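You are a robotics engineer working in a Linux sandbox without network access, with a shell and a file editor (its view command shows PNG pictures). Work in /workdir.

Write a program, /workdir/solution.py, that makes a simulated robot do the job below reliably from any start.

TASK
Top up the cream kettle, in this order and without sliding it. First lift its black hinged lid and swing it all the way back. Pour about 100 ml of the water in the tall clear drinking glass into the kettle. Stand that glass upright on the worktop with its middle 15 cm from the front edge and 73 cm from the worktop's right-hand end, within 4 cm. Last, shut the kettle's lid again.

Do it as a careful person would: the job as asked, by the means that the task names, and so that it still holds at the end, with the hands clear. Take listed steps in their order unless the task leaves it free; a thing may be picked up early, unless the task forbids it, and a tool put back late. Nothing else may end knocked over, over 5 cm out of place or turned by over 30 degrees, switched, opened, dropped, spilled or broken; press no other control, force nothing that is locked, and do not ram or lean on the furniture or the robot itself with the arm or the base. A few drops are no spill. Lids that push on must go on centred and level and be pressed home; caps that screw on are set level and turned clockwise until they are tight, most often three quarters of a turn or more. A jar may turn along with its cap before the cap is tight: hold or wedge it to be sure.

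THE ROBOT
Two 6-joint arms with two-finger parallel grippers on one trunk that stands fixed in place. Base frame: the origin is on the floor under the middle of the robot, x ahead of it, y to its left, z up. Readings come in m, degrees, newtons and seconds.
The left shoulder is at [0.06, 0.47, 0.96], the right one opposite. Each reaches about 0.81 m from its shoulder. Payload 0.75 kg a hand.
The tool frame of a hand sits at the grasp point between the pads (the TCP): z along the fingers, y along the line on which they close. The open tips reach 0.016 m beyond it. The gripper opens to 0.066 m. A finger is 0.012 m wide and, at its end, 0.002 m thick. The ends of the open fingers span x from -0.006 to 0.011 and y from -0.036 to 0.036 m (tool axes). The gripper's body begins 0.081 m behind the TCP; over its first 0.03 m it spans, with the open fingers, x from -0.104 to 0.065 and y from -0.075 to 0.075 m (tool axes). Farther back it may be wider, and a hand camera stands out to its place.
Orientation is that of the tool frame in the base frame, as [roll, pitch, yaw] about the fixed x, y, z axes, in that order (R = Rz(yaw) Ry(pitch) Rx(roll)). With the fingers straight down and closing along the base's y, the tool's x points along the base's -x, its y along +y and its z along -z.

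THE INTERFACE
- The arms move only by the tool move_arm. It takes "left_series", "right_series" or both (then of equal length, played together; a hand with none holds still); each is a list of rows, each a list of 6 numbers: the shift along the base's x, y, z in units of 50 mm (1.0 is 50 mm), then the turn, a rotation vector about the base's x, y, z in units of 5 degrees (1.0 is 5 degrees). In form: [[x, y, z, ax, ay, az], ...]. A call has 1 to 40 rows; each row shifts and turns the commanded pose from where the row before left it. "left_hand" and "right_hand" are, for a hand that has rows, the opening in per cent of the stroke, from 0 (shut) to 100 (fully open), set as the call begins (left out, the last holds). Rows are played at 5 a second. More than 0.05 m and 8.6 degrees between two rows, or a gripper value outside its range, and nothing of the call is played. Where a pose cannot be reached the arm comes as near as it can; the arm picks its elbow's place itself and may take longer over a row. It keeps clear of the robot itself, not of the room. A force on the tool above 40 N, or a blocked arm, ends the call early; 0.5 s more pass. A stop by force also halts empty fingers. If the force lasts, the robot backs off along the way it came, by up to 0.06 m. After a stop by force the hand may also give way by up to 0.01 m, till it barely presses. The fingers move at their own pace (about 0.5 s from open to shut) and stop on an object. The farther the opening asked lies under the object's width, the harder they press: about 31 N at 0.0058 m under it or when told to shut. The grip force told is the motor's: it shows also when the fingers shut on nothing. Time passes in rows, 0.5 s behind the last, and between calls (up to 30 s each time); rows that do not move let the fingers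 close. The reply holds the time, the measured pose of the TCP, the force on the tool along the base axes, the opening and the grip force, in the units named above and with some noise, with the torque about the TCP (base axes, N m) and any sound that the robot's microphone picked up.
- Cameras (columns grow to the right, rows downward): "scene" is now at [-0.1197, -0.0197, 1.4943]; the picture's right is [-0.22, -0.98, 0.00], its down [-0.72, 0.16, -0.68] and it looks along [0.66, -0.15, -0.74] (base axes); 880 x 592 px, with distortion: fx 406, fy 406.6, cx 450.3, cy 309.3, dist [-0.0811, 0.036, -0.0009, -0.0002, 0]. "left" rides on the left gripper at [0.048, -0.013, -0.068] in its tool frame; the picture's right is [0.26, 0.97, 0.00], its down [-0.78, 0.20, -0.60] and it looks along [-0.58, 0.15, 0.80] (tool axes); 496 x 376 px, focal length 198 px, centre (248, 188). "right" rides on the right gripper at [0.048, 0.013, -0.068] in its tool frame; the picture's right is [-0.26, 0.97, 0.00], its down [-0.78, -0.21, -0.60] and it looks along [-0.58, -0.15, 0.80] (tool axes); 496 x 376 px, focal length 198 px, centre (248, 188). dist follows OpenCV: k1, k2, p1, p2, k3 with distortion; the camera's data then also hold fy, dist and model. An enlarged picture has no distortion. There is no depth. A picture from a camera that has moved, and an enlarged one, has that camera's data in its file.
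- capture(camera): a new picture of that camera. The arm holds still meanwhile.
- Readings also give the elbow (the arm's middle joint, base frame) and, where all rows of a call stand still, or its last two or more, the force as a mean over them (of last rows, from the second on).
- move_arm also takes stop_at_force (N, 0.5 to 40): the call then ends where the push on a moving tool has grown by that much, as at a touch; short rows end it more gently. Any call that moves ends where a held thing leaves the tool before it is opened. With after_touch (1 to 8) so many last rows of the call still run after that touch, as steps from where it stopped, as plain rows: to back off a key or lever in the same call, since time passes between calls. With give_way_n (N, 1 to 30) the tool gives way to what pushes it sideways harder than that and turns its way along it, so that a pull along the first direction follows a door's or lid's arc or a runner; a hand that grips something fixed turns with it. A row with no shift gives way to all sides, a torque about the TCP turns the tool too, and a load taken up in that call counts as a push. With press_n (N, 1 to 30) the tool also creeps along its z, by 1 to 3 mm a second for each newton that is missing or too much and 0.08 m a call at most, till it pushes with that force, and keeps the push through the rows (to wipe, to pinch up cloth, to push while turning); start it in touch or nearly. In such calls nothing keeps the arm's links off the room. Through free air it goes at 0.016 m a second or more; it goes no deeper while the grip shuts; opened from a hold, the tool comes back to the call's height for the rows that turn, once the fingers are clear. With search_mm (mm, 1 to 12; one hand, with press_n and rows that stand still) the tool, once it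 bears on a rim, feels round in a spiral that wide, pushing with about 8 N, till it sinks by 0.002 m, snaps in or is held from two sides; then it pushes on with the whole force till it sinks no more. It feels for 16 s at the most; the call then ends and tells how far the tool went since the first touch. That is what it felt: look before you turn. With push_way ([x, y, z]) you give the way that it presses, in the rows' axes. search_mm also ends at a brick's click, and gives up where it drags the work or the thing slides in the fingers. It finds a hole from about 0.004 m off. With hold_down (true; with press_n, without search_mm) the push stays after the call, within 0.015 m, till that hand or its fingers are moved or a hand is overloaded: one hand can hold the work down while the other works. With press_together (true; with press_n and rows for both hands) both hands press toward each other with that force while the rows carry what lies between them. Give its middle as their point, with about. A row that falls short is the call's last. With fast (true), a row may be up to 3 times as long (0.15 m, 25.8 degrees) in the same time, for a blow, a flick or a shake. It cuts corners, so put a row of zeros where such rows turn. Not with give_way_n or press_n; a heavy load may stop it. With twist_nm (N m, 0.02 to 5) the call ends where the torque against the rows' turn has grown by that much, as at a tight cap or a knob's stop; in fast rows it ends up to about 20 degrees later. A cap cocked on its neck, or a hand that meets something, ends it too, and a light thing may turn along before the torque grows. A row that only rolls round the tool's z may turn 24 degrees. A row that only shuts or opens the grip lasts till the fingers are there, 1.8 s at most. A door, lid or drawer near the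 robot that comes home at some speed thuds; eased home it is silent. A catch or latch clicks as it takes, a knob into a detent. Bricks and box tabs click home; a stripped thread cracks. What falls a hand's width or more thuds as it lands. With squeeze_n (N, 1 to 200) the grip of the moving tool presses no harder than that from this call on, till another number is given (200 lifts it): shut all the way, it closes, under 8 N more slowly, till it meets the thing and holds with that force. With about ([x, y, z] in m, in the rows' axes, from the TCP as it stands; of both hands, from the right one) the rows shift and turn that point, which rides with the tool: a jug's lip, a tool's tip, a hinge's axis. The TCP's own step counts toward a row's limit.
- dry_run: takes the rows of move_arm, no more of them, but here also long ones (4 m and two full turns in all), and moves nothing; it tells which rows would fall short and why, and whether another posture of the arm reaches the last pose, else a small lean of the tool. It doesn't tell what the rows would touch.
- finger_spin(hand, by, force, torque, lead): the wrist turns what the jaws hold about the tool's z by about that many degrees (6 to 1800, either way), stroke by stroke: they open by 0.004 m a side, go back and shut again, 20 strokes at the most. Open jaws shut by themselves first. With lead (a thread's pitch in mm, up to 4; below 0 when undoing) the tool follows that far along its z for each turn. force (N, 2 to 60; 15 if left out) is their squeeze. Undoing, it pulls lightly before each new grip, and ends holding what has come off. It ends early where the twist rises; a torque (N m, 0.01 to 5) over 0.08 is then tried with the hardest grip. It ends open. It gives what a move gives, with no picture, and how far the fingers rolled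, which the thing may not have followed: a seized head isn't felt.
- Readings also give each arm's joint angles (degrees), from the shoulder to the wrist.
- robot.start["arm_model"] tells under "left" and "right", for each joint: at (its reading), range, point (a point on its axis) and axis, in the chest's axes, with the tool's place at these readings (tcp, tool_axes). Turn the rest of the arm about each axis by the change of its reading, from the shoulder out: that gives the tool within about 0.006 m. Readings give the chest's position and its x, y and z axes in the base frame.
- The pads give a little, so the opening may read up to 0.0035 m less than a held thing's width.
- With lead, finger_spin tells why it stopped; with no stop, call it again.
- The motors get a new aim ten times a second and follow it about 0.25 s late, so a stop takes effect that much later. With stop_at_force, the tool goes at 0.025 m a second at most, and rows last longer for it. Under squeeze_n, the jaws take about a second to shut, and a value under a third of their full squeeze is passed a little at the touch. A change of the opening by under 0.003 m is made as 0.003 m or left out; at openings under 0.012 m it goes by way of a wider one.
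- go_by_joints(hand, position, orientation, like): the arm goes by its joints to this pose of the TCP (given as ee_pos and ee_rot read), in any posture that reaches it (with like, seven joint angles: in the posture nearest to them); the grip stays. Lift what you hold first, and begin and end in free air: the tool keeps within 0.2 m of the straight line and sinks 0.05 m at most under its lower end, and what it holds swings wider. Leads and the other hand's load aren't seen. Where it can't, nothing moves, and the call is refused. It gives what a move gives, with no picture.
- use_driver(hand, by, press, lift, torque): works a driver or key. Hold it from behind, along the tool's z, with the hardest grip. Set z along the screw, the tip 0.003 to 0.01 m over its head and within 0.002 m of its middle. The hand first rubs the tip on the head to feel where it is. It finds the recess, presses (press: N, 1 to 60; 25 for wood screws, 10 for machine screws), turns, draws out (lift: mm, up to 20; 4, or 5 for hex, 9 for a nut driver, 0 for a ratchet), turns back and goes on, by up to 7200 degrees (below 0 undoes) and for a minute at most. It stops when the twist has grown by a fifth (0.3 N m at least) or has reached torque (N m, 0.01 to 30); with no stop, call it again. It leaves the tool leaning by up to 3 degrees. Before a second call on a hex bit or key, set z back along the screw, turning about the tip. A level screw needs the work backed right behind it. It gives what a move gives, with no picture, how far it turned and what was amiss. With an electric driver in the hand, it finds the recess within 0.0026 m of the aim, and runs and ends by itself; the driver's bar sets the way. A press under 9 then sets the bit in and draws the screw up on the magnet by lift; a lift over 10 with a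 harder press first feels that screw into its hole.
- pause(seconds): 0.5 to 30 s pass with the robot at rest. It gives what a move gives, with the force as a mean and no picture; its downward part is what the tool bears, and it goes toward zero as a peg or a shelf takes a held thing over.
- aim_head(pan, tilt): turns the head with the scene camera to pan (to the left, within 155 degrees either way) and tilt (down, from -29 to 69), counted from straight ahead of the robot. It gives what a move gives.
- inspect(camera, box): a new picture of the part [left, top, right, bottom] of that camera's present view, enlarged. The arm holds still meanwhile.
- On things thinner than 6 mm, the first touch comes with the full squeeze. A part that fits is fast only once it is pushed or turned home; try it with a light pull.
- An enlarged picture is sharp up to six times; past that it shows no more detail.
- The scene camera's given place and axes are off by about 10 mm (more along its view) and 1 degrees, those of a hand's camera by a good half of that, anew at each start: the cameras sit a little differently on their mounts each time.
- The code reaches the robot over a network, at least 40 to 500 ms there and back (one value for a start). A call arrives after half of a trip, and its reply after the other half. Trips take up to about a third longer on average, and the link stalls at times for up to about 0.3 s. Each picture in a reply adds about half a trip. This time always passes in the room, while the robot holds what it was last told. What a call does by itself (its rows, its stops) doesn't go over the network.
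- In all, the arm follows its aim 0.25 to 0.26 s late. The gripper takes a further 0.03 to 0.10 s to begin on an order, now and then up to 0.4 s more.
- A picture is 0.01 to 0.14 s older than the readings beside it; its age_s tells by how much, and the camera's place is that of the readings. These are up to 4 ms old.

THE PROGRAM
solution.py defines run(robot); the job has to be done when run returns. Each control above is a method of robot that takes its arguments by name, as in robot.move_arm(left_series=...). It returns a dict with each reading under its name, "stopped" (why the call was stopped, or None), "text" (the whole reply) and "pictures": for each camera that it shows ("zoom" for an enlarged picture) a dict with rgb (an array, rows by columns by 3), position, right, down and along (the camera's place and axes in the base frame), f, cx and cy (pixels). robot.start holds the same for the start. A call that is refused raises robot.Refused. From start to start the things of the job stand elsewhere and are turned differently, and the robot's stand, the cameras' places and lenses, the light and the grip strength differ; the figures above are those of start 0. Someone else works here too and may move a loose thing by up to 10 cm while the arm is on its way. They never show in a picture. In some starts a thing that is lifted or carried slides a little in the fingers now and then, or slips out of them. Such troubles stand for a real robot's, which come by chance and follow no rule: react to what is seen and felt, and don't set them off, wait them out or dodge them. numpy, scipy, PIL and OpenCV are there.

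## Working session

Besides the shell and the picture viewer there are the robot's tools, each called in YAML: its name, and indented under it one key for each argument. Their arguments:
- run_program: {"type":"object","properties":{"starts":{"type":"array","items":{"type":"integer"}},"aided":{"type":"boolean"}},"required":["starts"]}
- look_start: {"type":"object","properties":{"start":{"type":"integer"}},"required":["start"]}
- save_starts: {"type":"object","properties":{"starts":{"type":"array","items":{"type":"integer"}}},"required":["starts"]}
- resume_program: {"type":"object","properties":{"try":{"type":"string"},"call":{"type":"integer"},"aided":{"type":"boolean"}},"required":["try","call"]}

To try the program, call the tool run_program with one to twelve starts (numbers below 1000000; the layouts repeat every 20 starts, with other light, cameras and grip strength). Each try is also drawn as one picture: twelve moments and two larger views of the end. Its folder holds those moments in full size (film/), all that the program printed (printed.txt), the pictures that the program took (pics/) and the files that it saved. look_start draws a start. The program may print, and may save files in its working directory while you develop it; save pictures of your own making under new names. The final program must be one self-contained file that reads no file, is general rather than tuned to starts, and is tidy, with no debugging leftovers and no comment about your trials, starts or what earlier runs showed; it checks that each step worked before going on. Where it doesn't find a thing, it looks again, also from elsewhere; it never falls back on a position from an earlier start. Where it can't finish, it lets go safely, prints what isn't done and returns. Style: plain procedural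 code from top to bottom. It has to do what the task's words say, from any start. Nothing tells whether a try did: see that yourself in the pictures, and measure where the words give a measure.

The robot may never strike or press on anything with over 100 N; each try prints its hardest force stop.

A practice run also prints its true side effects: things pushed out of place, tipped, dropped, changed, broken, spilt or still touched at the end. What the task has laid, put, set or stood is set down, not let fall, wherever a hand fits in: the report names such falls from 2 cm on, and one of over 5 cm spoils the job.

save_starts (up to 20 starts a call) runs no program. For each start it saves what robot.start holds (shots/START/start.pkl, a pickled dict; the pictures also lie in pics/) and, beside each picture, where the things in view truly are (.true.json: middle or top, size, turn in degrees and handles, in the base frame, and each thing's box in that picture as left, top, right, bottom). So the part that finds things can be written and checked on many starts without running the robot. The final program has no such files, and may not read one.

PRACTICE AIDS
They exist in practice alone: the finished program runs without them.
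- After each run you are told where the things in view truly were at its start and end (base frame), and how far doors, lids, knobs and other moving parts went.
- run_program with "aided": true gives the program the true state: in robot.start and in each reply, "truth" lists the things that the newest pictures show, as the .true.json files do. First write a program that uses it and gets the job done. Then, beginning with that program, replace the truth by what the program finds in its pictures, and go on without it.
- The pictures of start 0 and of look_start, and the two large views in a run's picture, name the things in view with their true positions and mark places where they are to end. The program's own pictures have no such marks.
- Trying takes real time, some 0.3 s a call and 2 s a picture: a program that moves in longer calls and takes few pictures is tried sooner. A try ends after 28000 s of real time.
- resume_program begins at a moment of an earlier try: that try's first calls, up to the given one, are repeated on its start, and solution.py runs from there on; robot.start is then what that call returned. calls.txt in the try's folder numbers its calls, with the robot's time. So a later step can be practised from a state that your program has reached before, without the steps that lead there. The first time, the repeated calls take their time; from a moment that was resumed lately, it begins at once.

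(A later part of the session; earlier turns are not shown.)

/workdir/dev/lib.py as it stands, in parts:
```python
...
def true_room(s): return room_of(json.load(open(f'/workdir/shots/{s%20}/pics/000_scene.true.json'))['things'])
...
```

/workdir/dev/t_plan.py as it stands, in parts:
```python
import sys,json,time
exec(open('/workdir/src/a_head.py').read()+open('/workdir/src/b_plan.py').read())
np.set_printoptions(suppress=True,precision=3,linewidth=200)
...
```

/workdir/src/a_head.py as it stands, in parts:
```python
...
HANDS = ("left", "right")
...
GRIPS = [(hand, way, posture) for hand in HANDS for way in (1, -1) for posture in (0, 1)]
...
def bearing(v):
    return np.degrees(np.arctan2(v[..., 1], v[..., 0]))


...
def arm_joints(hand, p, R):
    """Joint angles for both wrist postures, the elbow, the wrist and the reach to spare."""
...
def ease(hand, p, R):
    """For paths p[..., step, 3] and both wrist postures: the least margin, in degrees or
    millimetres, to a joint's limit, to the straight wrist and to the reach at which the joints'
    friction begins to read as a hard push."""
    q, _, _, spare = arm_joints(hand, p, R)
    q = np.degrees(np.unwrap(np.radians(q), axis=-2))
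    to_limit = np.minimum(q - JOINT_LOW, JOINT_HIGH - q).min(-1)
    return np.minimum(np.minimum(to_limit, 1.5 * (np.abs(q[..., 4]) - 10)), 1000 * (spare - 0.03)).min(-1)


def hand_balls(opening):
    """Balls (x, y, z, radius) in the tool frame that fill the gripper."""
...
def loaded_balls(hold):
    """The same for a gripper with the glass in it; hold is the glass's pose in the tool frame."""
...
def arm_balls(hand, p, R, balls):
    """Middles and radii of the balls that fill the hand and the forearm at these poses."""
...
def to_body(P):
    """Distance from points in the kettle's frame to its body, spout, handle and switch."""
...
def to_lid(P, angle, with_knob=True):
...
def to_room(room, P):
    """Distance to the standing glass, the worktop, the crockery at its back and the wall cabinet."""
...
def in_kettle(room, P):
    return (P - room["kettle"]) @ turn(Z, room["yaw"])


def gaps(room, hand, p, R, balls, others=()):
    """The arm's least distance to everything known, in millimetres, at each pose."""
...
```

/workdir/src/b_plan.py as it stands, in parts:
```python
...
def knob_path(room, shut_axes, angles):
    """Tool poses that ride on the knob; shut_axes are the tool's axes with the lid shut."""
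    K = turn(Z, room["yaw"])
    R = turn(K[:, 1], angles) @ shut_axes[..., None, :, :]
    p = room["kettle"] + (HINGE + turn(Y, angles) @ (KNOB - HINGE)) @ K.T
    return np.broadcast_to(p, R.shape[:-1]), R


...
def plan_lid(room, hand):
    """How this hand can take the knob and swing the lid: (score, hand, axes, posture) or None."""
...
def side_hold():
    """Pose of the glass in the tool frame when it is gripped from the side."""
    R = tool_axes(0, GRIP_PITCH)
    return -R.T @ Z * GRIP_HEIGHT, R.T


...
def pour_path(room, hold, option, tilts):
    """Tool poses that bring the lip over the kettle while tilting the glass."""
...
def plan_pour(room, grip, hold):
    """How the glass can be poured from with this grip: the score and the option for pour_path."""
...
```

```bash
cd /workdir && cat src/e_move.py src/f_job.py src/z_dbg.py src/mk.sh
```

```text
# ---------------------------------------------------------------- moving and looking

def call(bot, name, **arguments):
    """Calls the robot, and keeps its readings and what it heard."""
    reply = getattr(bot["robot"], name)(**arguments)
    bot["now"] = {**bot["now"], **reply}
    bot["heard"] += [line for line in reply["text"].splitlines() if "heard" in line]
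    return reply


def pose(bot, hand):
    return (np.array(bot["now"][hand + "_ee_pos"]),
            Rotation.from_euler("xyz", bot["now"][hand + "_ee_rot"], degrees=True).as_matrix())


def joints(bot, hand):
    return np.delete(bot["now"][hand + "_joint angles"], 2)


def posture_of(bot, hand):
    return int(joints(bot, hand)[4] < 0)


def width(bot, hand):
    return bot["now"][hand + "_gripper_width"]


def against_friction(bot, hand, p, R):
    """The path with each joint sent ahead by its play wherever it turns back, and by its sag."""
    q, _, wrist, _ = arm_joints(hand, p, R)
    q, held_out = q[posture_of(bot, hand)], np.linalg.norm((wrist - SHOULDER[hand])[:, :2], axis=1)
    p, R, first = p.copy(), R.copy(), bot["play"][hand]
    for k in range(1, len(p)):
        bot["play"][hand] = np.clip(bot["play"][hand] + np.clip((q[k] - q[k - 1]) / 0.03, -1, 1), -1, 1)
        lead = JOINT_PLAY * (bot["play"][hand] - first)
        lead[1] -= SHOULDER_SAG * (held_out[k] - held_out[0])
        plain, ahead = arm_pose(hand, q[k]), arm_pose(hand, q[k] + lead)
        p[k], R[k] = p[k] + ahead[0] - plain[0], ahead[1] @ plain[1].T @ R[k]
    return p, R


def play(bot, hand, p, R, speed, rate, **options):
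    """Takes the tool from where it is through the poses, easing in and out. speed and rate are the
    metres and degrees that a row may have. Returns why it was stopped, or None."""
    here, axes = pose(bot, hand)
    p, R = np.vstack([here, p]), np.concatenate([axes[None], np.reshape(R, (-1, 3, 3))])
    shifts, turns = np.diff(p, axis=0), turn_between(R[:-1], R[1:])
    effort = np.maximum(np.linalg.norm(shifts, axis=1) / speed, np.linalg.norm(turns, axis=1) / rate) + 1e-6
    count = int(effort.sum()) + 3
    pace = np.minimum(np.minimum(np.arange(count) + 1, count - np.arange(count)), 3)
    pace = np.r_[0, pace, [0] * min(count // 5, 3)]
    at = np.interp(np.cumsum(pace) / pace.sum() * effort.sum(), np.cumsum(np.r_[0, effort]), np.arange(len(p)))
    k = np.minimum(at.astype(int), len(shifts) - 1)
    part = (at - k)[:, None]
    P, Q = against_friction(bot, hand, p[k] + part * shifts[k], rotation(part * turns[k]) @ R[k])
    rows = np.hstack([np.diff(P, axis=0) / 0.05, turn_between(Q[:-1], Q[1:]) / 5])
    for first in range(0, len(rows), 40):
        stopped = call(bot, "move_arm", **{hand + "_series": rows[first:first + 40].tolist()}, **options)["stopped"]
        if stopped:
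            bot["play"][hand] = np.array([0, 1, 1, 0, 0, 0.0])
            return stopped
    dbg_move(bot, hand, here, axes, p[-1], R[-1])


def follow(bot, hand, p, R, speed=0.03, rate=6.0):
    """The same for a move that has to reach its end."""
    stopped = play(bot, hand, p, R, speed, rate)
    if stopped:
        raise Trouble(f"the {hand} arm was stopped: {stopped}")
    if np.linalg.norm(pose(bot, hand)[0] - np.reshape(p, (-1, 3))[-1]) > 0.035:
        raise Trouble(f"the {hand} arm did not get where it was sent")


def settle(bot, hand, p, R, within=(3, 3, 3), tries=4, speed=0.012):
    """Goes to the pose, to within so many millimetres along each of the tool's axes."""
    for _ in range(tries):
        here, axes = pose(bot, hand)
        if (1000 * np.abs((p - here) @ R) < within).all() and np.linalg.norm(turn_between(axes, R)) < 1.5:
            break
        follow(bot, hand, p, R, speed, 4.0)


def set_grip(bot, hand, opening, squeeze=200):
    call(bot, "move_arm", **{hand + "_series": [[0.0] * 6] * 4, hand + "_hand": opening}, squeeze_n=squeeze)


def balls_of(bot, hand):
    """The arm as it stands, as a list of middles and radii."""
    return list(zip(*arm_balls(hand, *pose(bot, hand), hand_balls(width(bot, hand)))))


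def travel(bot, room, hand, end, posture):
    """Moves an empty hand through free air to the pose, and first changes its wrist's posture if need be."""
    wanted = arm_joints(hand, *end)[0][posture]
    if np.abs(wanted - joints(bot, hand))[3:].max() > 60 or wanted[4] * joints(bot, hand)[4] < 0:
        fold(bot, room, hand)
        p, R = arm_pose(hand, folded(wanted))
        bot["play"][hand] = np.clip(bot["play"][hand] + folded(wanted) - joints(bot, hand), -1, 1)
        call(bot, "go_by_joints", hand=hand, position=p.tolist(), like=np.insert(folded(wanted), 2, 0).tolist(),
             orientation=Rotation.from_matrix(R).as_euler("xyz", degrees=True).tolist())
    fly(bot, room, hand, end)


def fly(bot, room, hand, end, hold=None):
    balls = hand_balls(width(bot, hand)) if hold is None else loaded_balls(hold)
    route = plan_route(room, hand, posture_of(bot, hand), pose(bot, hand), end, balls, balls_of(bot, OTHER[hand]))
    if route is None:
        raise Trouble(f"the {hand} arm has no clear way")
    follow(bot, hand, route[0][1:], route[1][1:], 0.03 if hold is None else 0.022)


def is_folded(bot, hand):
    return np.abs(folded(joints(bot, hand)) - joints(bot, hand)).max() < 25


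def fold(bot, room, hand):
    """Takes an empty hand up and back, clear of the work and of the head camera's view."""
    if not is_folded(bot, hand):
        fly(bot, room, hand, arm_pose(hand, folded(joints(bot, hand))))


def head_picture(bot):
    bot["view"] = remounted(call(bot, "capture", camera="scene")["pictures"]["scene"], bot["head"])
    return bot["view"]


def aim_head(bot, pan, tilt):
    call(bot, "aim_head", pan=float(pan), tilt=float(tilt))
    return head_picture(bot)


def head_zoom(bot, place, reach):
    """An enlarged picture of all within the reach of this place."""
    for _ in range(2):
        view = bot["view"]
        middle, half = project(view, place), reach * pixels_per_metre(view, place[None])
        size = np.array(view["rgb"].shape[1::-1])
        if (middle > half).all() and (middle < size - half).all():
            break
        way = unit(place - view["position"])
        aim_head(bot, bearing(way), np.clip(-np.degrees(np.arcsin(way[2])), -25, 65))
    box = np.r_[np.maximum(middle - half, 0), np.minimum(middle + half, size)]
    return remounted(call(bot, "inspect", camera="scene", box=[int(v) for v in box])["pictures"]["zoom"], bot["head"])


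def hand_picture(bot, hand):
    """A picture from the open hand. The first few also tell how its camera is mounted."""
    picture = call(bot, "capture", camera=hand)["pictures"][hand]
    if bot["mount"][hand][2] < 0.85:
        bot["fingers"][hand].append(picture)
        tried = [hand_mount(hand, pictures) for pictures in (bot["fingers"][hand], [picture])]
        bot["mount"][hand] = max(tried + [bot["mount"][hand]], key=lambda mount: mount[2])
        dbg('mount', hand, bot["mount"][hand][0] - nominal_mount(hand)[0], [t[2] for t in tried])
    return from_hand(hand, picture, bot["mount"][hand])


def offset_of(bot, hand, seen, expected):
    """How far the tool's read place lies from its true one, and the turn from its true axes to its
    read ones, given where its camera sees a thing whose true placing is the expected one."""
    turned = axes_of(seen) @ axes_of(expected).T
    here = pose(bot, hand)[0]
    return here - expected[:3] - turned.T @ (here - seen[:3]), turned


# ---------------------------------------------------------------- the steps of the job

HEAD_POSES = ((-10, 38), (-25, 45), (10, 45), (-15, 28))


def survey(bot):
    """Calibrates the head camera and finds the worktop's corner."""
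    cams = [aim_head(bot, *aim) for aim in ((15, 56), (-25, 56), HEAD_POSES[0])]
    bot["head"] = head_mount_error(cams)
    bot["view"] = remounted(cams[2], bot["head"])
    corner = worktop_corner(remounted(cams[1], bot["head"]))
    for aim in HEAD_POSES:
        corner = corner or worktop_corner(aim_head(bot, aim[0] - 10, aim[1] + 15))
    if not corner:
        raise Trouble("the worktop's corner was not found")
    dbg('corner', corner, 'head', bot['head'])
    return {"edge": corner[0], "end": corner[1], "eye": bot["view"]["position"], "lid": 0.0, "glass": None}


def views(bot):
    """A new picture, and then more from other head poses for as long as they are asked for."""
    yield head_picture(bot)
    for aim in HEAD_POSES[::-1]:
        yield aim_head(bot, *aim)


def find_kettle(bot, room):
    for view in views(bot):
        for top in likely_places(view, room, jug_shape, RIM_Z, 0.005, 2):
            zoom = head_zoom(bot, top - Z * 0.05, 0.18)
            fits = [kettle_in_zoom(zoom, top, lid) for lid in (0, LID_OPEN)]
            x, shown = max(fits, key=lambda f: f[1])
            dbg('kettle', x, [f[1] for f in fits], pic=(zoom, kettle_shape, x))
            if shown > 0.5:
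                room.update(kettle=np.r_[x[:2], WORKTOP_Z], yaw=x[3], lid=min(round(x[6]), LID_OPEN))
                return
    raise Trouble("the kettle was not found")


def find_glass(bot, room):
    for view in views(bot):
        for rim in likely_places(view, room, rim_shape, GLASS_H, 0.002, 3):
            zoom = head_zoom(bot, rim - Z * 0.06, 0.1)
            x, rim_shown = rim_in_zoom(zoom, np.r_[rim, 0, 0, 0, 0], 0.006, 0.5)
            x, water_shown = water_in_zoom(zoom, x, 0.5, (0.02, GLASS_H - FLOOR_H))
            dbg('glass', x, rim_shown, water_shown, volume_at(x[6]), pic=(zoom, glass_shape, x))
            if rim_shown > 0.5 and water_shown > 0.4:
                foot = np.r_[x[:2], WORKTOP_Z]
                room.update(glass=foot, stood=foot, depth=x[6])
                return
    raise Trouble("the glass was not found")


def kettle_placing(room):
    return np.r_[room["kettle"] + Z * RIM_Z, room["yaw"], 0, 0, room["lid"]]


def check_kettle(bot, room, hand):
    """Makes sure that the kettle still stands where it was, with its lid up."""
    expected = kettle_placing(room)
    zoom = without_arms(head_zoom(bot, expected[:3] - Z * 0.05, 0.18), balls_of(bot, hand))
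    x, borne_out = fit(zoom, kettle_shape, expected, expected, [0.005] * 3 + [3, 0.4, 0.4, 3], (0.006, 0.003, 0.002))
    dbg('kettle check', x - expected, share(borne_out), share(borne_out[-42:]), pic=({**zoom, 'rgb': zoom['rgb'] * np.where(zoom['mask'][..., None], [1, .5, .5], 1)}, kettle_shape, x))
    if share(borne_out) < 0.4 or np.linalg.norm((x - expected)[:2]) > 0.008:
        raise Trouble("the kettle is not as it was")


def reach_for_knob(bot, room, above):
    """Brings an open hand to the lid's knob, or so far above it. Returns the hand and a function
    that gives its poses for a swing of the lid between two angles."""
    plans = [plan for plan in (plan_lid(room, hand) for hand in HANDS) if plan]
    if not plans:
        raise Trouble("neither hand can reach the lid's knob")
    _, hand, axes, posture = max(plans, key=lambda plan: plan[0])
    knob, R = (part[0] for part in knob_path(room, axes, [room["lid"]]))
    rise = R[:, 0] if room["lid"] else Z
    expected = kettle_placing(room)
    travel(bot, room, hand, (knob - R[:, 2] * 0.06 + rise * 0.04, R), posture)
    for back, up in ((0.04, 0.025), (0, above)):
        cam = hand_picture(bot, hand)
        seen, shown = kettle_from_hand(cam, expected)
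        off, turned = offset_of(bot, hand, seen, expected)
        dbg('knob look', hand, shown, off, turn_between(np.eye(3), turned), pic=(cam, kettle_shape, seen))
        if shown < (0.35 if room["lid"] else 0.5):
            raise Trouble("the kettle is not where it was")
        settle(bot, hand, knob + off - R[:, 2] * back + rise * up, turned @ R, (3, 3, 3) if up else (1.8, 1, 2))
    here, held = pose(bot, hand)

    def swing(first, last):
        p, Q = knob_path(room, axes, np.linspace(first, last, 22)[1:])
        return here + (p - knob) @ turned.T, turned @ Q @ R.T @ turned.T @ held

    return hand, swing


def leave_lid(bot, room, hand):
    here, R = pose(bot, hand)
    follow(bot, hand, here - R[:, 2] * 0.06 + R[:, 0] * 0.025, R)
    dbg('released', bot['heard']); bot['heard'] = []
    fold(bot, room, hand)


def open_lid(bot, room):
    """Lifts the lid by its knob and swings it back. The last stretch goes past the lid's stop with
    a grip so light that it slips before the kettle moves."""
    hand, swing = reach_for_knob(bot, room, 0)
    set_grip(bot, hand, 0, 4)
    dbg('knob grip', width(bot, hand))
    if not 0.012 < width(bot, hand) < 0.03:
        raise Trouble("the lid's knob was missed")
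    follow(bot, hand, *swing(0, LID_OPEN - 8), 0.01, 3.5)
    dbg('swung', width(bot, hand), bot['now'][hand + '_grasp_force'], bot['now'][hand + '_ft_force'])
    play(bot, hand, *swing(LID_OPEN - 8, LID_OPEN + 5), 0.003, 2.0, squeeze_n=1)
    dbg('swung', width(bot, hand), bot['now'][hand + '_grasp_force'], bot['now'][hand + '_ft_force'], pic=(call(bot, "capture", camera=hand)["pictures"][hand], None, None))
    set_grip(bot, hand, 100)
    room["lid"] = LID_OPEN
    leave_lid(bot, room, hand)


def shut_lid(bot, room):
    """Tips the lid forward with the open fingers, which cannot drag the kettle, till it sinks shut."""
    hand, swing = reach_for_knob(bot, room, 0.006)
    follow(bot, hand, *swing(room["lid"], 35), 0.006, 3.0)
    room["lid"] = 0
    leave_lid(bot, room, hand)


def azimuth_at(room, grip, foot):
    score, azimuth = (part[grip[2], 0] for part in side_access(room, *grip[:2], foot[None]))
    if not np.isfinite(score):
        raise Trouble("the glass's place is out of reach")
    return azimuth


def take_glass(bot, room, grip):
    """Lines the open fingers up with the standing glass, grips it and lifts it."""
    hand, foot = grip[0], room["glass"]
    p, R = side_path(foot, azimuth_at(room, grip, foot))
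    travel(bot, room, hand, (p[0], R[0]), grip[2])
    expected = np.r_[foot + Z * GLASS_H, 0, 0, 0, room["depth"]]
    guess, span = expected, 0.024
    for k, least in ((1, 1.0), (1, 0.5), (2, 0.5)):
        cam = hand_picture(bot, hand)
        seen, rim_shown, water_shown = glass_from_hand(cam, guess, span)
        off, turned = offset_of(bot, hand, seen, expected)
        dbg('glass look', hand, rim_shown, water_shown, off, turn_between(np.eye(3), turned), seen[6], pic=(cam, glass_shape, seen))
        if rim_shown + water_shown < least:
            raise Trouble("the glass is not where it was")
        settle(bot, hand, p[k] + off, turned @ R[k], (3, 1, 3), 4 if k == 1 else 2)
        guess, span = shifted(expected, off), 0.009
    dbg('at glass', (pose(bot, hand)[0] - p[2] - off) @ R[2], bot['now'][hand + '_ft_force'])
    set_grip(bot, hand, 0)
    dbg('glass grip', width(bot, hand), bot['now'][hand + '_grasp_force'])
    if not holds_glass(bot, hand):
        raise Trouble("the glass was missed")
    bot.update(grip=grip, hold=side_hold())
    room["glass"] = None
    here, R = pose(bot, hand)
    follow(bot, hand, here + Z * LIFT, R, 0.008)
    look_at_held_glass(bot)


def holds_glass(bot, hand):
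    return 0.05 < width(bot, hand) < 0.0645


def look_at_held_glass(bot):
    """Measures how the upright glass lies in the hand. Returns the picture and the placing, or None."""
    hand, (foot, axes) = bot["grip"][0], bot["hold"]
    if not holds_glass(bot, hand):
        raise Trouble("the glass slipped out")
    p, R = pose(bot, hand)
    zoom = head_zoom(bot, p + R @ (foot + axes[:, 2] * 0.09), 0.105)
    p, R = pose(bot, hand)
    rim, axes = p + R @ (foot + axes[:, 2] * GLASS_H), R @ axes
    x, shown = rim_in_zoom(zoom, np.r_[rim, 0, swing_between(Z, axes[:, 2])[:2], 0], 0.025, 4)
    axis = axes_of(x)[:, 2]
    dbg('held', hand, (x[:3] - rim) * 1000, swing_between(axes[:, 2], axis), shown, width(bot, hand), pic=(zoom, rim_shape, x))
    if shown < 0.5:
        return None
    bot["hold"] = R.T @ (x[:3] - axis * GLASS_H - p), R.T @ rotation(swing_between(axes[:, 2], axis)) @ axes
    return zoom, x


def hover(bot, room, foot):
    """Brings the glass to just above this place, and returns its axes there."""
    hand = bot["grip"][0]
    axes = turn(Z, azimuth_at(room, bot["grip"], foot))
    fly(bot, room, hand, carrying(bot["hold"], foot + Z * LIFT, axes), bot["hold"])
    look_at_held_glass(bot)
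    settle(bot, hand, *carrying(bot["hold"], foot + Z * 0.015, axes), tries=2)
    return axes


def put_glass(bot, room, foot):
    """Stands the glass on the worktop, lets go and takes the hand away."""
    hand = bot["grip"][0]
    axes = hover(bot, room, foot)
    look_at_held_glass(bot)
    follow(bot, hand, *carrying(bot["hold"], foot + Z * 0.003, axes), 0.004)
    dbg('near', pose(bot, hand)[0] - carrying(bot["hold"], foot, axes)[0], bot['now'][hand + '_ft_force'])
    play(bot, hand, *carrying(bot["hold"], foot - Z * 0.01, axes), 0.003, 2.0, stop_at_force=7)
    dbg('down', pose(bot, hand)[0] - carrying(bot["hold"], foot, axes)[0], bot['now'][hand + '_ft_force'])
    room["glass"] = foot
    let_go(bot, room, hand)
    fold(bot, room, hand)


def let_go(bot, room, hand):
    """Opens the hand and draws it straight back."""
    set_grip(bot, hand, 100)
    bot["grip"] = None
    here, R = pose(bot, hand)
    follow(bot, hand, here - turn(Z, bearing(R[:, 2]))[:, 0] * 0.06 + Z * 0.01, R, 0.01)


def poured(room):
    return room["full"] - volume_at(room["depth"])


def tilt_of_glass(bot):
    return np.degrees(np.arccos((pose(bot, bot["grip"][0])[1] @ bot["hold"][1])[2, 2]))


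def tip_glass(bot, room, option, tilt):
    """Tilts the glass over the kettle as far as this, lets the water run, and rights it again.
    Returns the tilt that was reached."""
    hand, hold = bot["grip"][0], bot["hold"]
    brim = min(tilt_that_leaves(volume_at(room["depth"])), tilt) - 6
    try:
        follow(bot, hand, *pour_path(room, hold, option, np.linspace(0, brim, 20)), 0.02, 5.0)
        p, R = pour_path(room, hold, option, np.linspace(brim, tilt, 8))
        follow(bot, hand, p, R, 0.004, 1.0)
        dbg('pouring', tilt, pic=(head_zoom(bot, room['kettle'] + Z * .2, .18), None, None))
        call(bot, "pause", seconds=2.0)
        dbg('tilt', tilt, 'reached', tilt_of_glass(bot), pose(bot, hand)[0] - p[-1], bot['heard'])
        return tilt_of_glass(bot)
    finally:
        follow(bot, hand, *pour_path(room, hold, option, np.linspace(tilt_of_glass(bot), 0, 24)[1:]), 0.02, 5.0)


def pour(bot, room):
    """Pours what is missing, going by the tilt, and then reads the water level above the worktop."""
    hand = bot["grip"][0]
    score, option = plan_pour(room, bot["grip"], bot["hold"])
    if option is None:
        raise Trouble("the kettle cannot be reached with the glass")
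    dbg('pour plan', score, option)
    fly(bot, room, hand, [part[0] for part in pour_path(room, bot["hold"], option, [0])], bot["hold"])
    check_kettle(bot, room, hand)
    look_at_held_glass(bot)
    reached = tip_glass(bot, room, option, tilt_that_leaves(room["full"] - POUR_ML + 3) + room["lag"])
    likely = depth_of(held_at_tilt(reached - room["lag"]))
    room["depth"] = max(room["depth"], likely)
    hover(bot, room, room["stood"])
    look = look_at_held_glass(bot)
    if look:
        zoom = without_arms(look[0], balls_of(bot, hand))
        x, shown = water_in_zoom(zoom, look[1], 1, (likely - 0.015, min(likely + 0.012, GLASS_H - FLOOR_H)))
        dbg('level', shown, 'likely', volume_at(likely), 'seen', volume_at(x[6]), pic=({**zoom, 'rgb': zoom['rgb'] * np.where(zoom['mask'][..., None], [1, .5, .5], 1)}, glass_shape, x))
        if shown > 0.4:
            room["depth"] = x[6]
            room["lag"] = reached - tilt_that_leaves(volume_at(x[6]))
    dbg('poured', poured(room), 'lag', room['lag'])


def next_step(bot, room):
    """Looks round and does what is due. Returns True once nothing is left to do."""
    find_kettle(bot, room)
    find_glass(bot, room)
    room.setdefault("full", volume_at(room["depth"]))
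    to_pour = poured(room) < POUR_ML - 20
    dbg('STEP poured', poured(room), 'lid', room['lid'], 'to goal', room['glass'] - goal_of(room))
    if to_pour and not room["lid"]:
        open_lid(bot, room)
    elif to_pour and room["lid"] < LID_OPEN - 12:
        shut_lid(bot, room)
    elif to_pour or np.linalg.norm(room["glass"] - goal_of(room)) > 0.02:
        grip, foot = plan_carry(room, to_pour)
        take_glass(bot, room, grip)
        if foot is None:
            for _ in range(3):
                if poured(room) < POUR_ML - 12:
                    pour(bot, room)
            _, foot = plan_carry(room, False, grip)
        put_glass(bot, room, foot)
    elif room["lid"]:
        shut_lid(bot, room)
    else:
        return True


def recover(bot, room):
    """Stands a held glass back where it was taken, and takes both hands clear."""
    if bot["grip"] and holds_glass(bot, bot["grip"][0]):
        put_glass(bot, room, room["stood"])
    for hand in HANDS:
        if not is_folded(bot, hand):
            let_go(bot, room, hand)
            dbg('recover', pic=(head_picture(bot), None, None))
            here, R = pose(bot, hand)
            follow(bot, hand, here + Z * np.clip(WORKTOP_Z + 0.26 - here[2], 0.01, 0.16), R, 0.02)
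            fold(bot, room, hand)


def run(robot):
    bot = {"robot": robot, "now": robot.start, "heard": [], "head": np.zeros(6), "grip": None,
           "play": {hand: np.zeros(6) for hand in HANDS},
           "mount": {hand: (*nominal_mount(hand), 0.0) for hand in HANDS},
           "fingers": {hand: [robot.start["pictures"][hand]] for hand in HANDS}}
    room = survey(bot)
    room.update(lag=0.0)
    troubles = 0
    for _ in range(14):
        try:
            if next_step(bot, room):
                print("done")
                return
        except Trouble as trouble:
            dbg('TROUBLE', trouble, pic=(head_picture(bot), None, None))
            print(trouble)
            troubles += 1
            if troubles > 3: return
            try:
                recover(bot, room)
            except Trouble as trouble:
                dbg('TROUBLE IN RECOVERY', trouble); return


_n=[0]; _calls=[0]; _log=[]
_call=call
def call(bot,name,**a):
    _calls[0]+=1; r=_call(bot,name,**a)
    if r.get('stopped'): dbg('STOPPED',name,r['stopped'])
    return r
def dbg(*a,pic=None):
    np.set_printoptions(suppress=True,precision=4,linewidth=200)
    t=' '.join((str(round(float(v),3)) if isinstance(v,(float,np.floating)) else str(v)) for v in a).replace('np.float64','').replace('array','')
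    if pic:
        _n[0]+=1; cam,shape,x=pic; im=np.clip(255*(cam['rgb']/255)**0.75,0,255).astype(np.uint8)
        if shape:
            P,uv,n,shows,line=outline(cam,shape,x)
            for u in uv[shows]:
                if np.all(np.abs(u)<5000): cv2.circle(im,tuple(int(v) for v in np.round(u*16)),int(im.shape[1]/32),(0,255,0),-1,cv2.LINE_AA,4)
        cv2.imwrite(f'd{_n[0]:02d}_{a[0].replace(" ","_")}.jpg',im[...,::-1]); t=f'd{_n[0]:02d} '+t
        import pickle; pickle.dump(({k:(np.uint8(v) if k=='rgb' else v) for k,v in cam.items() if k!='shades'},x,_calls[0]),open(f'd{_n[0]:02d}.pkl','wb'))
    with open('log.txt','a') as f: f.write(f'[{_calls[0]}] {t}\n')
def dbg_move(bot,hand,p0,R0,p,R):
    k=posture_of(bot,hand); q0,q1,q=(arm_joints(hand,*x)[0][k] for x in ((p0,R0),(p,R),pose(bot,hand)))
    with open('moves.txt','a') as f: f.write(f"[{_calls[0]}] {hand} d {np.linalg.norm(p-p0)*1000:.0f} err {((pose(bot,hand)[0]-p)*1000).round(1)} q {q.round()[:3]} dq {(q1-q0).round(1)} qerr {(q-q1).round(2)} F {np.linalg.norm(bot['now'][hand+'_ft_force']):.0f} spare {arm_joints(hand,p,R)[3]*1000:.0f}\n")
#!/bin/bash
cd /workdir/src && cat [a-z]_*.py > ../solution.py && python3 -m py_compile ../solution.py
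```

```bash
cd /workdir && cat dev/lib.py dev/t_chain.py dev/t_lid.py dev/a2.py dev/a3.py; ls dev
```

```text
import sys,json,time,glob,os,pickle
from PIL import Image
for _f in sorted(glob.glob('/workdir/src/[a-e]_*.py')): exec(compile(open(_f).read(),_f,'exec'))
np.set_printoptions(suppress=True,precision=4,linewidth=200)
def load(path):
    path=path.replace('.png','').replace('.json','')
    p=json.load(open(path+'.json'))
    for k in ('position','right','down','along','dist'):
        if k in p: p[k]=np.array(p[k],float)
    p['rgb']=np.array(Image.open(path+'.png').convert('RGB'))
    return p
def show(cam,shape,x,ok=None,im=None,crop=None,size=1.3):
    if im is None: im=np.clip(255*(cam['rgb']/255)**0.7,0,255).astype(np.uint8)
    P,uv,n,shows,line=outline(cam,shape,x)
    for k,a in enumerate(uv):
        if not shows[k] or not np.all(np.abs(a)<5000): continue
        c=(255,255,0) if ok is None else (0,0,255) if np.isnan(ok[k]) else (0,255,0) if ok[k] else (255,0,0)
        cv2.circle(im,tuple(np.round(a*16).astype(int)),int(size*16),c,-1,cv2.LINE_AA,4)
    if crop:
        c=(uv.min(0)+uv.max(0))/2; h=(uv.max(0)-uv.min(0)).max()*crop/2
        im=cv2.warpAffine(im,np.array([[200/h,0,200-c[0]*200/h],[0,200/h,200-c[1]*200/h]]),(400,400))
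    return im
def tile(ims,cols,w,labels=None):
    ims=[cv2.resize(i,(w,int(i.shape[0]*w/i.shape[1])),interpolation=cv2.INTER_AREA) for i in ims]; h=max(i.shape[0] for i in ims)
    W=np.zeros((h*((len(ims)+cols-1)//cols),w*cols,3),np.uint8)
    for k,i in enumerate(ims):
        if labels: cv2.putText(i,str(labels[k]),(3,14),0,.45,(255,255,0),1,cv2.LINE_AA)
        W[(k//cols)*h:(k//cols)*h+i.shape[0],(k%cols)*w:(k%cols+1)*w]=i
    Image.fromarray(W).save('/workdir/pics/z.png')
def room_of(T):
    g=lambda n:[t for t in T if t['name']==n][0]
    top=g('deep worktop')['top']
    return dict(kettle=np.r_[g('kettle lid')['centre'][:2],.91]-.004*turn(Z,g('kettle')['yaw'])[:,0],yaw=g('kettle')['yaw'],glass=np.r_[g('tall glass')['centre'][:2],.91],edge=top[0]-.38,end=top[1]-.7,lid=0)
def true_room(s): return room_of(json.load(open(f'/workdir/shots/{s%20}/pics/000_scene.true.json'))['things'])
def dbg(*a,pic=None): print('   ',*[round(float(v),2) if isinstance(v,(float,np.floating)) else v for v in a])
from lib import *
for s in (range(20) if len(sys.argv)<2 else map(int,sys.argv[1:])):
    room={**true_room(s),'lid':82,'eye':np.array([-.12,-.02,1.49])}; room['stood']=room['glass']
    print(s,'kettle',(room['kettle']-[room['edge'],0,0])[:2].round(2),int(room['yaw']),'edge',round(room['edge'],2)); t=time.time()
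    to_pour=True
    for _ in range(5):
        g,foot=plan_carry(room,to_pour)
        if foot is None:
            to_pour=False; g,foot=plan_carry(room,False,g)
        room['stood']=room['glass']=foot
        if np.linalg.norm(foot-goal_of(room))<.01: break
    print('    t',round(time.time()-t,1))
from lib import *
for s in range(20):
    room=true_room(s); print(s,[(h,round(float(p[0]),1),int(bearing(p[2][:,2]))) if p else None for h in HANDS for p in [plan_lid(room,h)]],end='; ')
from lib import *
def L(p):
    c,x,n=pickle.load(open(p[:p.rindex('/')+4]+'.pkl','rb')); return c,x
def withrgb(run,d):
    c,x=L(f'../runs/{run}/{d}')
    if 'rgb' not in c:
        im=np.array(Image.open(glob.glob(f'../runs/{run}/{d}*.jpg')[0]).convert('L')).astype(float)
        best=None
        for z in glob.glob(f'../runs/{run}/pics/*_zoom.png'):
            r=np.array(Image.open(z).convert('RGB'))
            if r.shape[:2]!=im.shape: continue
            e=np.abs(255*(r.mean(2)/255)**.75-im).mean()
            if not best or e<best[0]: best=(e,r)
        c['rgb']=best[1]
    return c,x
if __name__=='__main__':
    ims=[]
    shape=lambda eye,lid: about_top(lid_strokes(eye+Z*RIM_Z,lid))
    for run,d,a in (('013_start1','d05',82),('013_start2','d05',73),('010_start0','d05',82)):
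        c,x=withrgb(run,d); x=np.r_[x[:6],a]
        ims.append(show(c,shape,x,crop=1.5,size=.7))
    tile(ims,3,520)
from a2 import *
def mk(ra,za,rb,zb,xa,xb):
    def lid_strokes(eye, lid):
        swing = turn(Y, lid)
        seen_from = (eye - HINGE) @ swing + HINGE
        rings=[]
        for r,z,front in ((ra,za,xa),(rb,zb,xb)):
            half=np.sqrt(r*r-front*front); end=np.degrees(np.arccos(front/r))-2
            side=np.linspace(50,end,14)
            P,T,out=(np.vstack(pair) for pair in zip(arc(r,z,np.r_[-side,side]),np.broadcast_arrays(*straight([front,-half,z],[front,half,z],-X,14)[:3])))
            rings.append(P)
        N = unit(np.cross(T, seen_from - P))
        N *= np.sign((N * out).sum(1))[:, None]
        P=np.where(((rings[0]-rings[1])*N).sum(1,keepdims=True)+.002>0,rings[0]+.002*N,rings[1])
        return [((P - HINGE) @ swing.T + HINGE, T @ swing.T, N @ swing.T, True, False)]
    return lambda eye,lid: about_top(lid_strokes(eye+Z*RIM_Z,lid))
D=[withrgb(*a) for a in (('013_start1','d05'),('010_start0','d05'),('011_start0','d27'),('011_start1','d07'),('011_start1','d17'),('011_start1','d37'))]
def sc(v): return sum(search(c,mk(*v),np.r_[x[:6],81.9],np.zeros((1,3)),.001)[0] for c,x in D)
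v=np.array([.0575,.199,.051,.190,-.037,-.031]); best=sc(v); print(best); rng=np.random.default_rng(0)
for k in range(900):
    w=v+rng.normal(size=6)*.0012*(rng.random(6)<.4); s=sc(w)
    if s>best: v,best=w,s
print(v,best)
shape=mk(*v); ims=[]
for c,x in D[:2]+[withrgb('013_start2','d05')]:
    G=grid(x[3]+np.arange(-4,4.1,1),np.arange(60,91,1.)); s=[search(c,shape,np.r_[x[:3],g[0],x[4:6],g[1]],np.zeros((1,3)),.0015)[0] for g in G]
    g=G[np.argmax(s)]; print(x[3],g,max(s)); ims.append(show(c,shape,np.r_[x[:3],g[0],x[4:6],g[1]],crop=1.5,size=.7))
tile(ims,3,400)
a1.py
a2.py
a3.py
a_fric.py
base.py
e1.py
e2.py
e3.py
f1.py
f2.py
g1.py
k1.py
k2.py
k3.py
lib.py
mk.sh
ov.py
p1.py
p2.py
p3.py
p4.py
p5.py
plan.py
sheet.py
t_chain.py
t_lay.py
t_lid.py
t_plan.py
t_relay.py
vis.py
w1.py
w2.py
x_fric.py
x_lid.py
```

```bash
cd /workdir && python3 - <<'E'
import re
s=open('src/a_head.py').read()
s=s.replace("1000 * (spare - 0.03)).min(-1)","450 * (spare - 0.005)).min(-1)")
open('src/a_head.py','w').write(s)
E
cd dev && timeout 550 python3 t_chain.py 2>&1 | cut -c1-170; python3 t_lid.py
```

```text
0 kettle [ 0.15 -0.09] 68 edge 0.29
    carry plan ('right', 1, 0) 14.7 pour 14.7 [ 0.445 -0.25   0.91 ] 18.83 18.83
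    carry plan ('right', 1, 0) 5.78 pour -inf [0.345 0.19  0.91 ] 18.83 7.14
    carry plan ('left', 1, 0) 18.52 pour -inf [0.44 0.15 0.91] 18.83 18.83
    t 1.0
1 kettle [ 0.19 -0.03] -70 edge 0.24
    carry plan ('right', -1, 0) 7.47 pour -inf [0.295 0.05  0.91 ] 17.83 14.71
    carry plan ('left', 1, 0) 14.7 pour 14.7 [0.295 0.05  0.91 ] 18.83 14.81
    carry plan ('left', 1, 0) 18.42 pour -inf [0.39 0.15 0.91] 18.83 18.83
    t 1.1
2 kettle [0.18 0.02] -24 edge 0.24
    carry plan ('right', 1, 1) 13.44 pour 13.44 [ 0.415 -0.32   0.91 ] 18.83 18.83
    carry plan ('right', 1, 1) 9.78 pour -inf [ 0.355 -0.18   0.91 ] 18.83 18.83
    carry plan ('left', -1, 0) 16.29 pour -inf [0.39 0.2  0.91] 16.29 17.83
    t 1.1
3 kettle [ 0.16 -0.05] -165 edge 0.34
    carry plan ('right', -1, 0) -18.52 pour -inf [0.415 0.11  0.91 ] 17.83 12.59
    carry plan ('left', 1, 0) -11.07 pour -11.07 [0.415 0.11  0.91 ] 18.83 12.69
    carry plan ('left', 1, 0) 18.58 pour -inf [0.49 0.15 0.91] 18.83 18.83
    t 1.0
4 kettle [ 0.12 -0.03] 27 edge 0.24
    carry plan ('right', 1, 1) 11.06 pour 11.06 [ 0.355 -0.2    0.91 ] 18.83 18.83
    carry plan ('right', 1, 1) 4.67 pour -inf [ 0.355 -0.2    0.91 ] 18.83 18.83
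    carry plan ('right', -1, 0) 10.66 pour -inf [0.315 0.12  0.91 ] 17.83 17.62
    carry plan ('left', 1, 0) 18.5 pour -inf [0.39 0.2  0.91] 18.83 18.83
    t 1.3
5 kettle [ 0.17 -0.04] -107 edge 0.29
    carry plan ('right', -1, 0) 5.55 pour -inf [0.365 0.07  0.91 ] 17.83 13.85
    carry plan ('left', 1, 0) 12.7 pour 12.7 [0.365 0.07  0.91 ] 18.83 13.95
    carry plan ('left', 1, 0) 18.5 pour -inf [0.44 0.15 0.91] 18.83 18.83
    t 1.0
6 kettle [ 0.13 -0.07] 21 edge 0.34
    carry plan ('right', 1, 1) 12.64 pour 12.64 [ 0.515 -0.27   0.91 ] 18.83 18.83
    carry plan ('right', 1, 1) 4.45 pour -inf [ 0.515 -0.27   0.91 ] 18.83 18.83
    carry plan ('right', -1, 0) 10.46 pour -inf [0.435 0.09  0.91 ] 17.83 17.83
    carry plan ('left', 1, 0) 18.59 pour -inf [0.49 0.15 0.91] 18.83 18.83
    t 1.2
7 kettle [ 0.09 -0.09] 92 edge 0.24
    carry plan ('right', 1, 0) 14.7 pour 14.7 [ 0.375 -0.29   0.91 ] 18.83 18.83
    carry plan ('right', 1, 0) 4.25 pour -inf [ 0.375 -0.29   0.91 ] 18.83 18.83
    carry plan ('right', -1, 0) 10.24 pour -inf [0.315 0.13  0.91 ] 17.83 15.71
    carry plan ('left', 1, 0) 18.6 pour -inf [0.39 0.15 0.91] 18.83 18.83
    t 1.0
8 kettle [ 0.11 -0.1 ] 20 edge 0.29
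    carry plan ('right', 1, 1) 10.24 pour 10.24 [ 0.465 -0.34   0.91 ] 18.83 18.83
    carry plan ('right', 1, 1) 5.9 pour -inf [ 0.465 -0.34   0.91 ] 18.83 18.83
    carry plan ('right', -1, 0) 11.97 pour -inf [0.44 0.1  0.91] 17.83 13.29
    t 1.0
9 kettle [ 0.11 -0.12] 19 edge 0.24
    carry plan ('right', 1, 1) 10.98 pour 10.98 [ 0.335 -0.31   0.91 ] 18.8 18.8
    carry plan ('right', 1, 1) 10.2 pour -inf [ 0.335 -0.31   0.91 ] 18.8 18.8
    carry plan ('right', -1, 0) 16.2 pour -inf [0.39 0.15 0.91] 17.83 17.59
    t 1.1
10 kettle [ 0.15 -0.02] 133 edge 0.24
    carry plan ('right', 1, 0) 8.31 pour 8.31 [ 0.355 -0.3    0.91 ] 18.83 18.83
    carry plan ('right', 1, 0) 9.88 pour -inf [ 0.295 -0.18   0.91 ] 18.83 16.88
    carry plan ('left', -1, 0) 16.66 pour -inf [0.39 0.2  0.91] 17.8 17.83
    t 1.0
11 kettle [0.19 0.05] -104 edge 0.24
    carry plan ('right', -1, 0) 7.49 pour -inf [0.315 0.14  0.91 ] 17.83 14.71
    carry plan ('left', 1, 0) 14.7 pour 14.7 [0.315 0.14  0.91 ] 18.83 14.81
    carry plan ('left', 1, 0) 18.54 pour -inf [0.39 0.2  0.91] 18.83 18.83
    t 1.1
12 kettle [ 0.15 -0.09] 79 edge 0.34
    carry plan ('right', 1, 0) 14.7 pour 14.7 [ 0.535 -0.35   0.91 ] 18.83 18.83
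    carry plan ('right', 1, 0) 6.11 pour -inf [0.395 0.19  0.91 ] 18.83 7.78
    carry plan ('left', 1, 0) 18.52 pour -inf [0.49 0.15 0.91] 18.83 18.83
    t 0.8
13 kettle [0.21 0.05] -156 edge 0.24
    carry plan ('right', -1, 0) 4.47 pour -inf [0.315 0.18  0.91 ] 17.83 13.59
    carry plan ('left', 1, 0) 11.55 pour 11.55 [0.315 0.18  0.91 ] 18.83 13.71
    carry plan ('left', 1, 0) 18.6 pour -inf [0.39 0.2  0.91] 18.83 18.83
    t 1.2
14 kettle [ 0.18 -0.05] 96 edge 0.29
    carry plan ('right', 1, 0) 14.7 pour 14.7 [ 0.445 -0.32   0.91 ] 18.83 18.83
    carry plan ('right', 1, 0) 9.78 pour -inf [ 0.365 -0.18   0.91 ] 18.83 18.83
    carry plan ('left', -1, 0) 16.4 pour -inf [0.44 0.2  0.91] 16.4 17.83
    t 0.9
15 kettle [ 0.19 -0.02] 104 edge 0.34
    carry plan ('right', 1, 0) 8.85 pour 8.85 [ 0.435 -0.24   0.91 ] 18.83 18.83
    carry plan ('right', 1, 0) 10.2 pour -inf [ 0.415 -0.14   0.91 ] 18.83 18.83
    carry plan ('left', -1, 0) 16.79 pour -inf [0.49 0.2  0.91] 17.28 17.83
    t 1.0
16 kettle [ 0.2 -0. ] -142 edge 0.34
    carry plan ('right', -1, 0) -11.79 pour -inf [ 0.395 -0.03   0.91 ] 17.83 6.8
    carry plan ('left', 1, 0) -5.09 pour -5.09 [ 0.395 -0.03   0.91 ] 17.95 7.03
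    carry plan ('left', 1, 0) 18.22 pour -inf [0.49 0.15 0.91] 17.95 18.83
    t 1.0
17 kettle [ 0.21 -0.07] 135 edge 0.34
    carry plan ('right', 1, 0) 9.03 pour 9.03 [ 0.475 -0.23   0.91 ] 18.83 18.83
    carry plan ('right', 1, 0) 10.29 pour -inf [ 0.395 -0.15   0.91 ] 18.83 16.88
    carry plan ('left', -1, 0) 16.89 pour -inf [0.49 0.15 0.91] 17.59 17.83
    t 1.0
18 kettle [ 0.13 -0.03] 68 edge 0.24
    carry plan ('right', 1, 0) 14.7 pour 14.7 [ 0.395 -0.24   0.91 ] 18.83 18.83
    carry plan ('right', 1, 0) 6.95 pour -inf [ 0.295 -0.18   0.91 ] 18.83 16.88
    carry plan ('left', -1, 0) 13.29 pour -inf [0.39 0.2  0.91] 13.29 17.83
    t 0.9
19 kettle [ 0.11 -0.03] -95 edge 0.34
    carry plan ('right', -1, 0) 7.38 pour -inf [0.395 0.13  0.91 ] 17.83 16.78
    carry plan ('left', 1, 0) 14.7 pour 14.7 [0.395 0.13  0.91 ] 18.83 16.88
    carry plan ('left', 1, 0) 18.54 pour -inf [0.49 0.15 0.91] 18.83 18.83
    t 0.9
0 [('left', 12.2, -30), None]; 1 [None, ('right', 18.2, 0)]; 2 [None, ('right', 19.4, 87)]; 3 [('left', 14.2, -39), ('right', 19.4, 73)]; 4 [('left', 19.4, -97), None]; 5 [None, ('right', 19.4, 1)]; 6 [('left', 1.2, -82), None]; 7 [('left', 19.4, -30), ('right', 10.2, -15)]; 8 [('left', 12.1, -85), None]; 9 [('left', 18.2, -90), ('right', 2.4, 120)]; 10 [('left', 18.9, -102), ('right', 19.4, 11)]; 11 [('left', 16.2, 5), ('right', 18.2, 20)]; 12 [('left', 8.1, -34), None]; 13 [('left', 19.4, -97), ('right', -21.4, 102)]; 14 [('left', 17.1, -25), ('right', -18.5, -4)]; 15 [('left', 12.2, -20), None]; 16 [('left', 19.4, -26), None]; 17 [None, ('right', 19.4, 28)]; 18 [('left', 18.2, -28), None]; 19 [None, ('right', 19.4, 2)]; 
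```

```bash
cd /workdir/dev && cat > t_marg.py <<'E'
from lib import *
for s in range(20):
    room=true_room(s)
    _,hand,axes,post=max([p for p in (plan_lid(room,h) for h in HANDS) if p],key=lambda p:p[0])
    ang=np.linspace(0,87,8); p,R=knob_path(room,axes,ang)
    q,_,_,sp=arm_joints(hand,p,R)
    P,r=arm_balls(hand,p,R,hand_balls(.021)); K=in_kettle(room,P)
    print(s,hand,'pitch',round(float(-np.degrees(np.arcsin(axes[2,2])))),'az-yaw',round(float((bearing(axes[:,2])-room['yaw']+180)%360-180)),'spare',(sp*1000).round()[[0,3,7]],'q5',q[post][:,4].round()[[0,3,7]],'body',round(1000*float((to_body(K)-r).min())),'lid',round(1000*float((to_lid(K,ang[:,None],False)-r).min())),'room',round(1000*float((to_room(room,P)-r).min())))
for s in (3,16,10,15,17,8,9):
    room={**true_room(s),'lid':82,'glass':None}
    res=[(plan_pour(room,g,side_hold()),g) for g in GRIPS]
    res.sort(key=lambda r:-r[0][0])
    for (sc,o),g in res[:2]:
        if o is None: continue
        p,R=pour_path(room,side_hold(),o,np.array([0,20,40,60,72,86]))
        print(s,g,round(float(sc),1),o,'spare',(arm_joints(g[0],p,R)[3]*1000).round(),'gap',gaps(room,g[0],p,R,loaded_balls(side_hold())).round())
E
python3 t_marg.py
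```

```text
0 left pitch 16 az-yaw -98 spare [ 39.  68. 120.] q5 [41. 24. 26.] body 12 lid 5 room 116
1 right pitch 16 az-yaw 70 spare [ 70.  83. 145.] q5 [69. 55. 21.] body 12 lid 6 room 150
2 right pitch 24 az-yaw 112 spare [78. 60. 64.] q5 [49. 62. 67.] body 16 lid 4 room 48
3 right pitch 24 az-yaw -122 spare [ 71. 136. 191.] q5 [47. 34. 68.] body 12 lid 4 room 79
4 left pitch 20 az-yaw -124 spare [101. 102. 123.] q5 [52. 63. 72.] body 8 lid 5 room 110
5 right pitch 20 az-yaw 108 spare [ 66. 121. 190.] q5 [64. 53. 68.] body 16 lid 5 room 124
6 left pitch 16 az-yaw -104 spare [46. 22. 12.] q5 [43. 53. 52.] body 12 lid 5 room 119
7 left pitch 24 az-yaw -123 spare [ 50. 116. 169.] q5 [53. 39. 72.] body 10 lid 4 room 145
8 left pitch 16 az-yaw -105 spare [58. 41. 37.] q5 [37. 47. 49.] body 12 lid 5 room 128
9 left pitch 16 az-yaw -109 spare [66. 56. 60.] q5 [36. 45. 49.] body 12 lid 5 room 127
10 right pitch 20 az-yaw -122 spare [114. 108. 126.] q5 [57. 69. 75.] body 12 lid 5 room 146
11 right pitch 16 az-yaw 125 spare [ 55. 105. 132.] q5 [49. 47. 80.] body 8 lid 4 room 136
12 left pitch 16 az-yaw -114 spare [ 27.  65. 104.] q5 [33. 18. 46.] body 12 lid 5 room 150
13 left pitch 20 az-yaw 59 spare [62. 60. 98.] q5 [70. 59. 39.] body 16 lid 5 room 80
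14 left pitch 16 az-yaw -122 spare [ 47.  94. 125.] q5 [40. 35. 68.] body 12 lid 4 room 143
15 left pitch 16 az-yaw -124 spare [ 36.  84. 111.] q5 [40. 35. 70.] body 9 lid 4 room 137
16 left pitch 20 az-yaw 115 spare [51. 59. 80.] q5 [31. 36. 47.] body 16 lid 5 room 145
17 right pitch 24 az-yaw -106 spare [ 86.  89. 110.] q5 [25. 32. 46.] body 16 lid 4 room 46
18 left pitch 16 az-yaw -97 spare [109. 139. 197.] q5 [43. 30. 31.] body 12 lid 5 room 150
19 right pitch 20 az-yaw 97 spare [ 60. 107. 188.] q5 [65. 49. 48.] body 16 lid 5 room 139
3 ('left', 1, 0) -11.1 [-59.6966   1.      20.       0.018    0.05     0.07     0.09  ] spare [15. 19. 21. 23. 18. 14.] gap [31. 33. 28. 22. 26. 16.]
3 ('left', -1, 1) -22.2 [-31.6966   1.       0.       0.018    0.05     0.13     0.03  ] spare [76. 67. 56. 51. 48. 46.] gap [34. 30.  7.  7.  8. 10.]
16 ('left', -1, 1) 1.9 [-26.6034   1.       0.       0.018    0.065    0.07     0.09  ] spare [44. 47. 50. 56. 53. 51.] gap [30. 31. 21. 23. 24. 21.]
16 ('left', 1, 0) -5.1 [-54.6034   1.      20.       0.018    0.065    0.07     0.09  ] spare [18. 21. 24. 27. 21. 17.] gap [24. 27. 30. 29. 41. 31.]
10 ('right', -1, 1) 11.5 [19.219 -1.     0.     0.018  0.065  0.07   0.09 ] spare [151. 145. 142. 145. 141. 136.] gap [29. 30. 23. 24. 24. 22.]
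10 ('right', 1, 0) 8.3 [ 79.219  -1.    -20.      0.018   0.065   0.07    0.09 ] spare [ 60.  81.  98. 113. 114. 117.] gap [23. 26. 29. 28. 41. 53.]
15 ('right', 1, 0) 8.8 [ 53.8911  -1.     -20.       0.018    0.065    0.07     0.09  ] spare [46. 50. 53. 56. 51. 46.] gap [24. 28. 31. 29. 42. 54.]
15 ('right', -1, 1) 6.1 [ 9.8911 -1.      0.      0.018   0.065   0.13    0.03  ] spare [139. 105.  78.  67.  62.  58.] gap [76. 30. 18. 25. 28. 31.]
17 ('right', 1, 0) 9.0 [ 48.6675  -1.     -20.       0.018    0.065    0.07     0.09  ] spare [52. 57. 60. 63. 58. 54.] gap [23. 26. 29. 29. 40. 32.]
17 ('right', -1, 1) 4.3 [20.6675 -1.      0.      0.018   0.065   0.07    0.09  ] spare [79. 84. 88. 95. 92. 90.] gap [29. 31. 23. 24. 24. 22.]
8 ('right', -1, 0) 14.7 [28.8872  1.     20.      0.008   0.065   0.07    0.09  ] spare [133. 146. 158. 168. 165. 163.] gap [30. 32. 35. 30. 39. 36.]
8 ('right', -1, 1) 14.7 [ 28.8872  -1.     -20.       0.008    0.065    0.07     0.09  ] spare [209. 190. 173. 160. 145. 129.] gap [28. 30. 30. 29. 29. 28.]
9 ('right', -1, 0) 14.7 [ 8.3436  1.     20.      0.008   0.065   0.07    0.09  ] spare [ 84. 115. 142. 166. 171. 179.] gap [27. 30. 29. 29. 28. 27.]
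9 ('right', -1, 1) 14.7 [ 8.3436  1.     20.      0.008   0.065   0.07    0.09  ] spare [ 84. 115. 142. 166. 171. 179.] gap [27. 30. 29. 29. 28. 27.]
```

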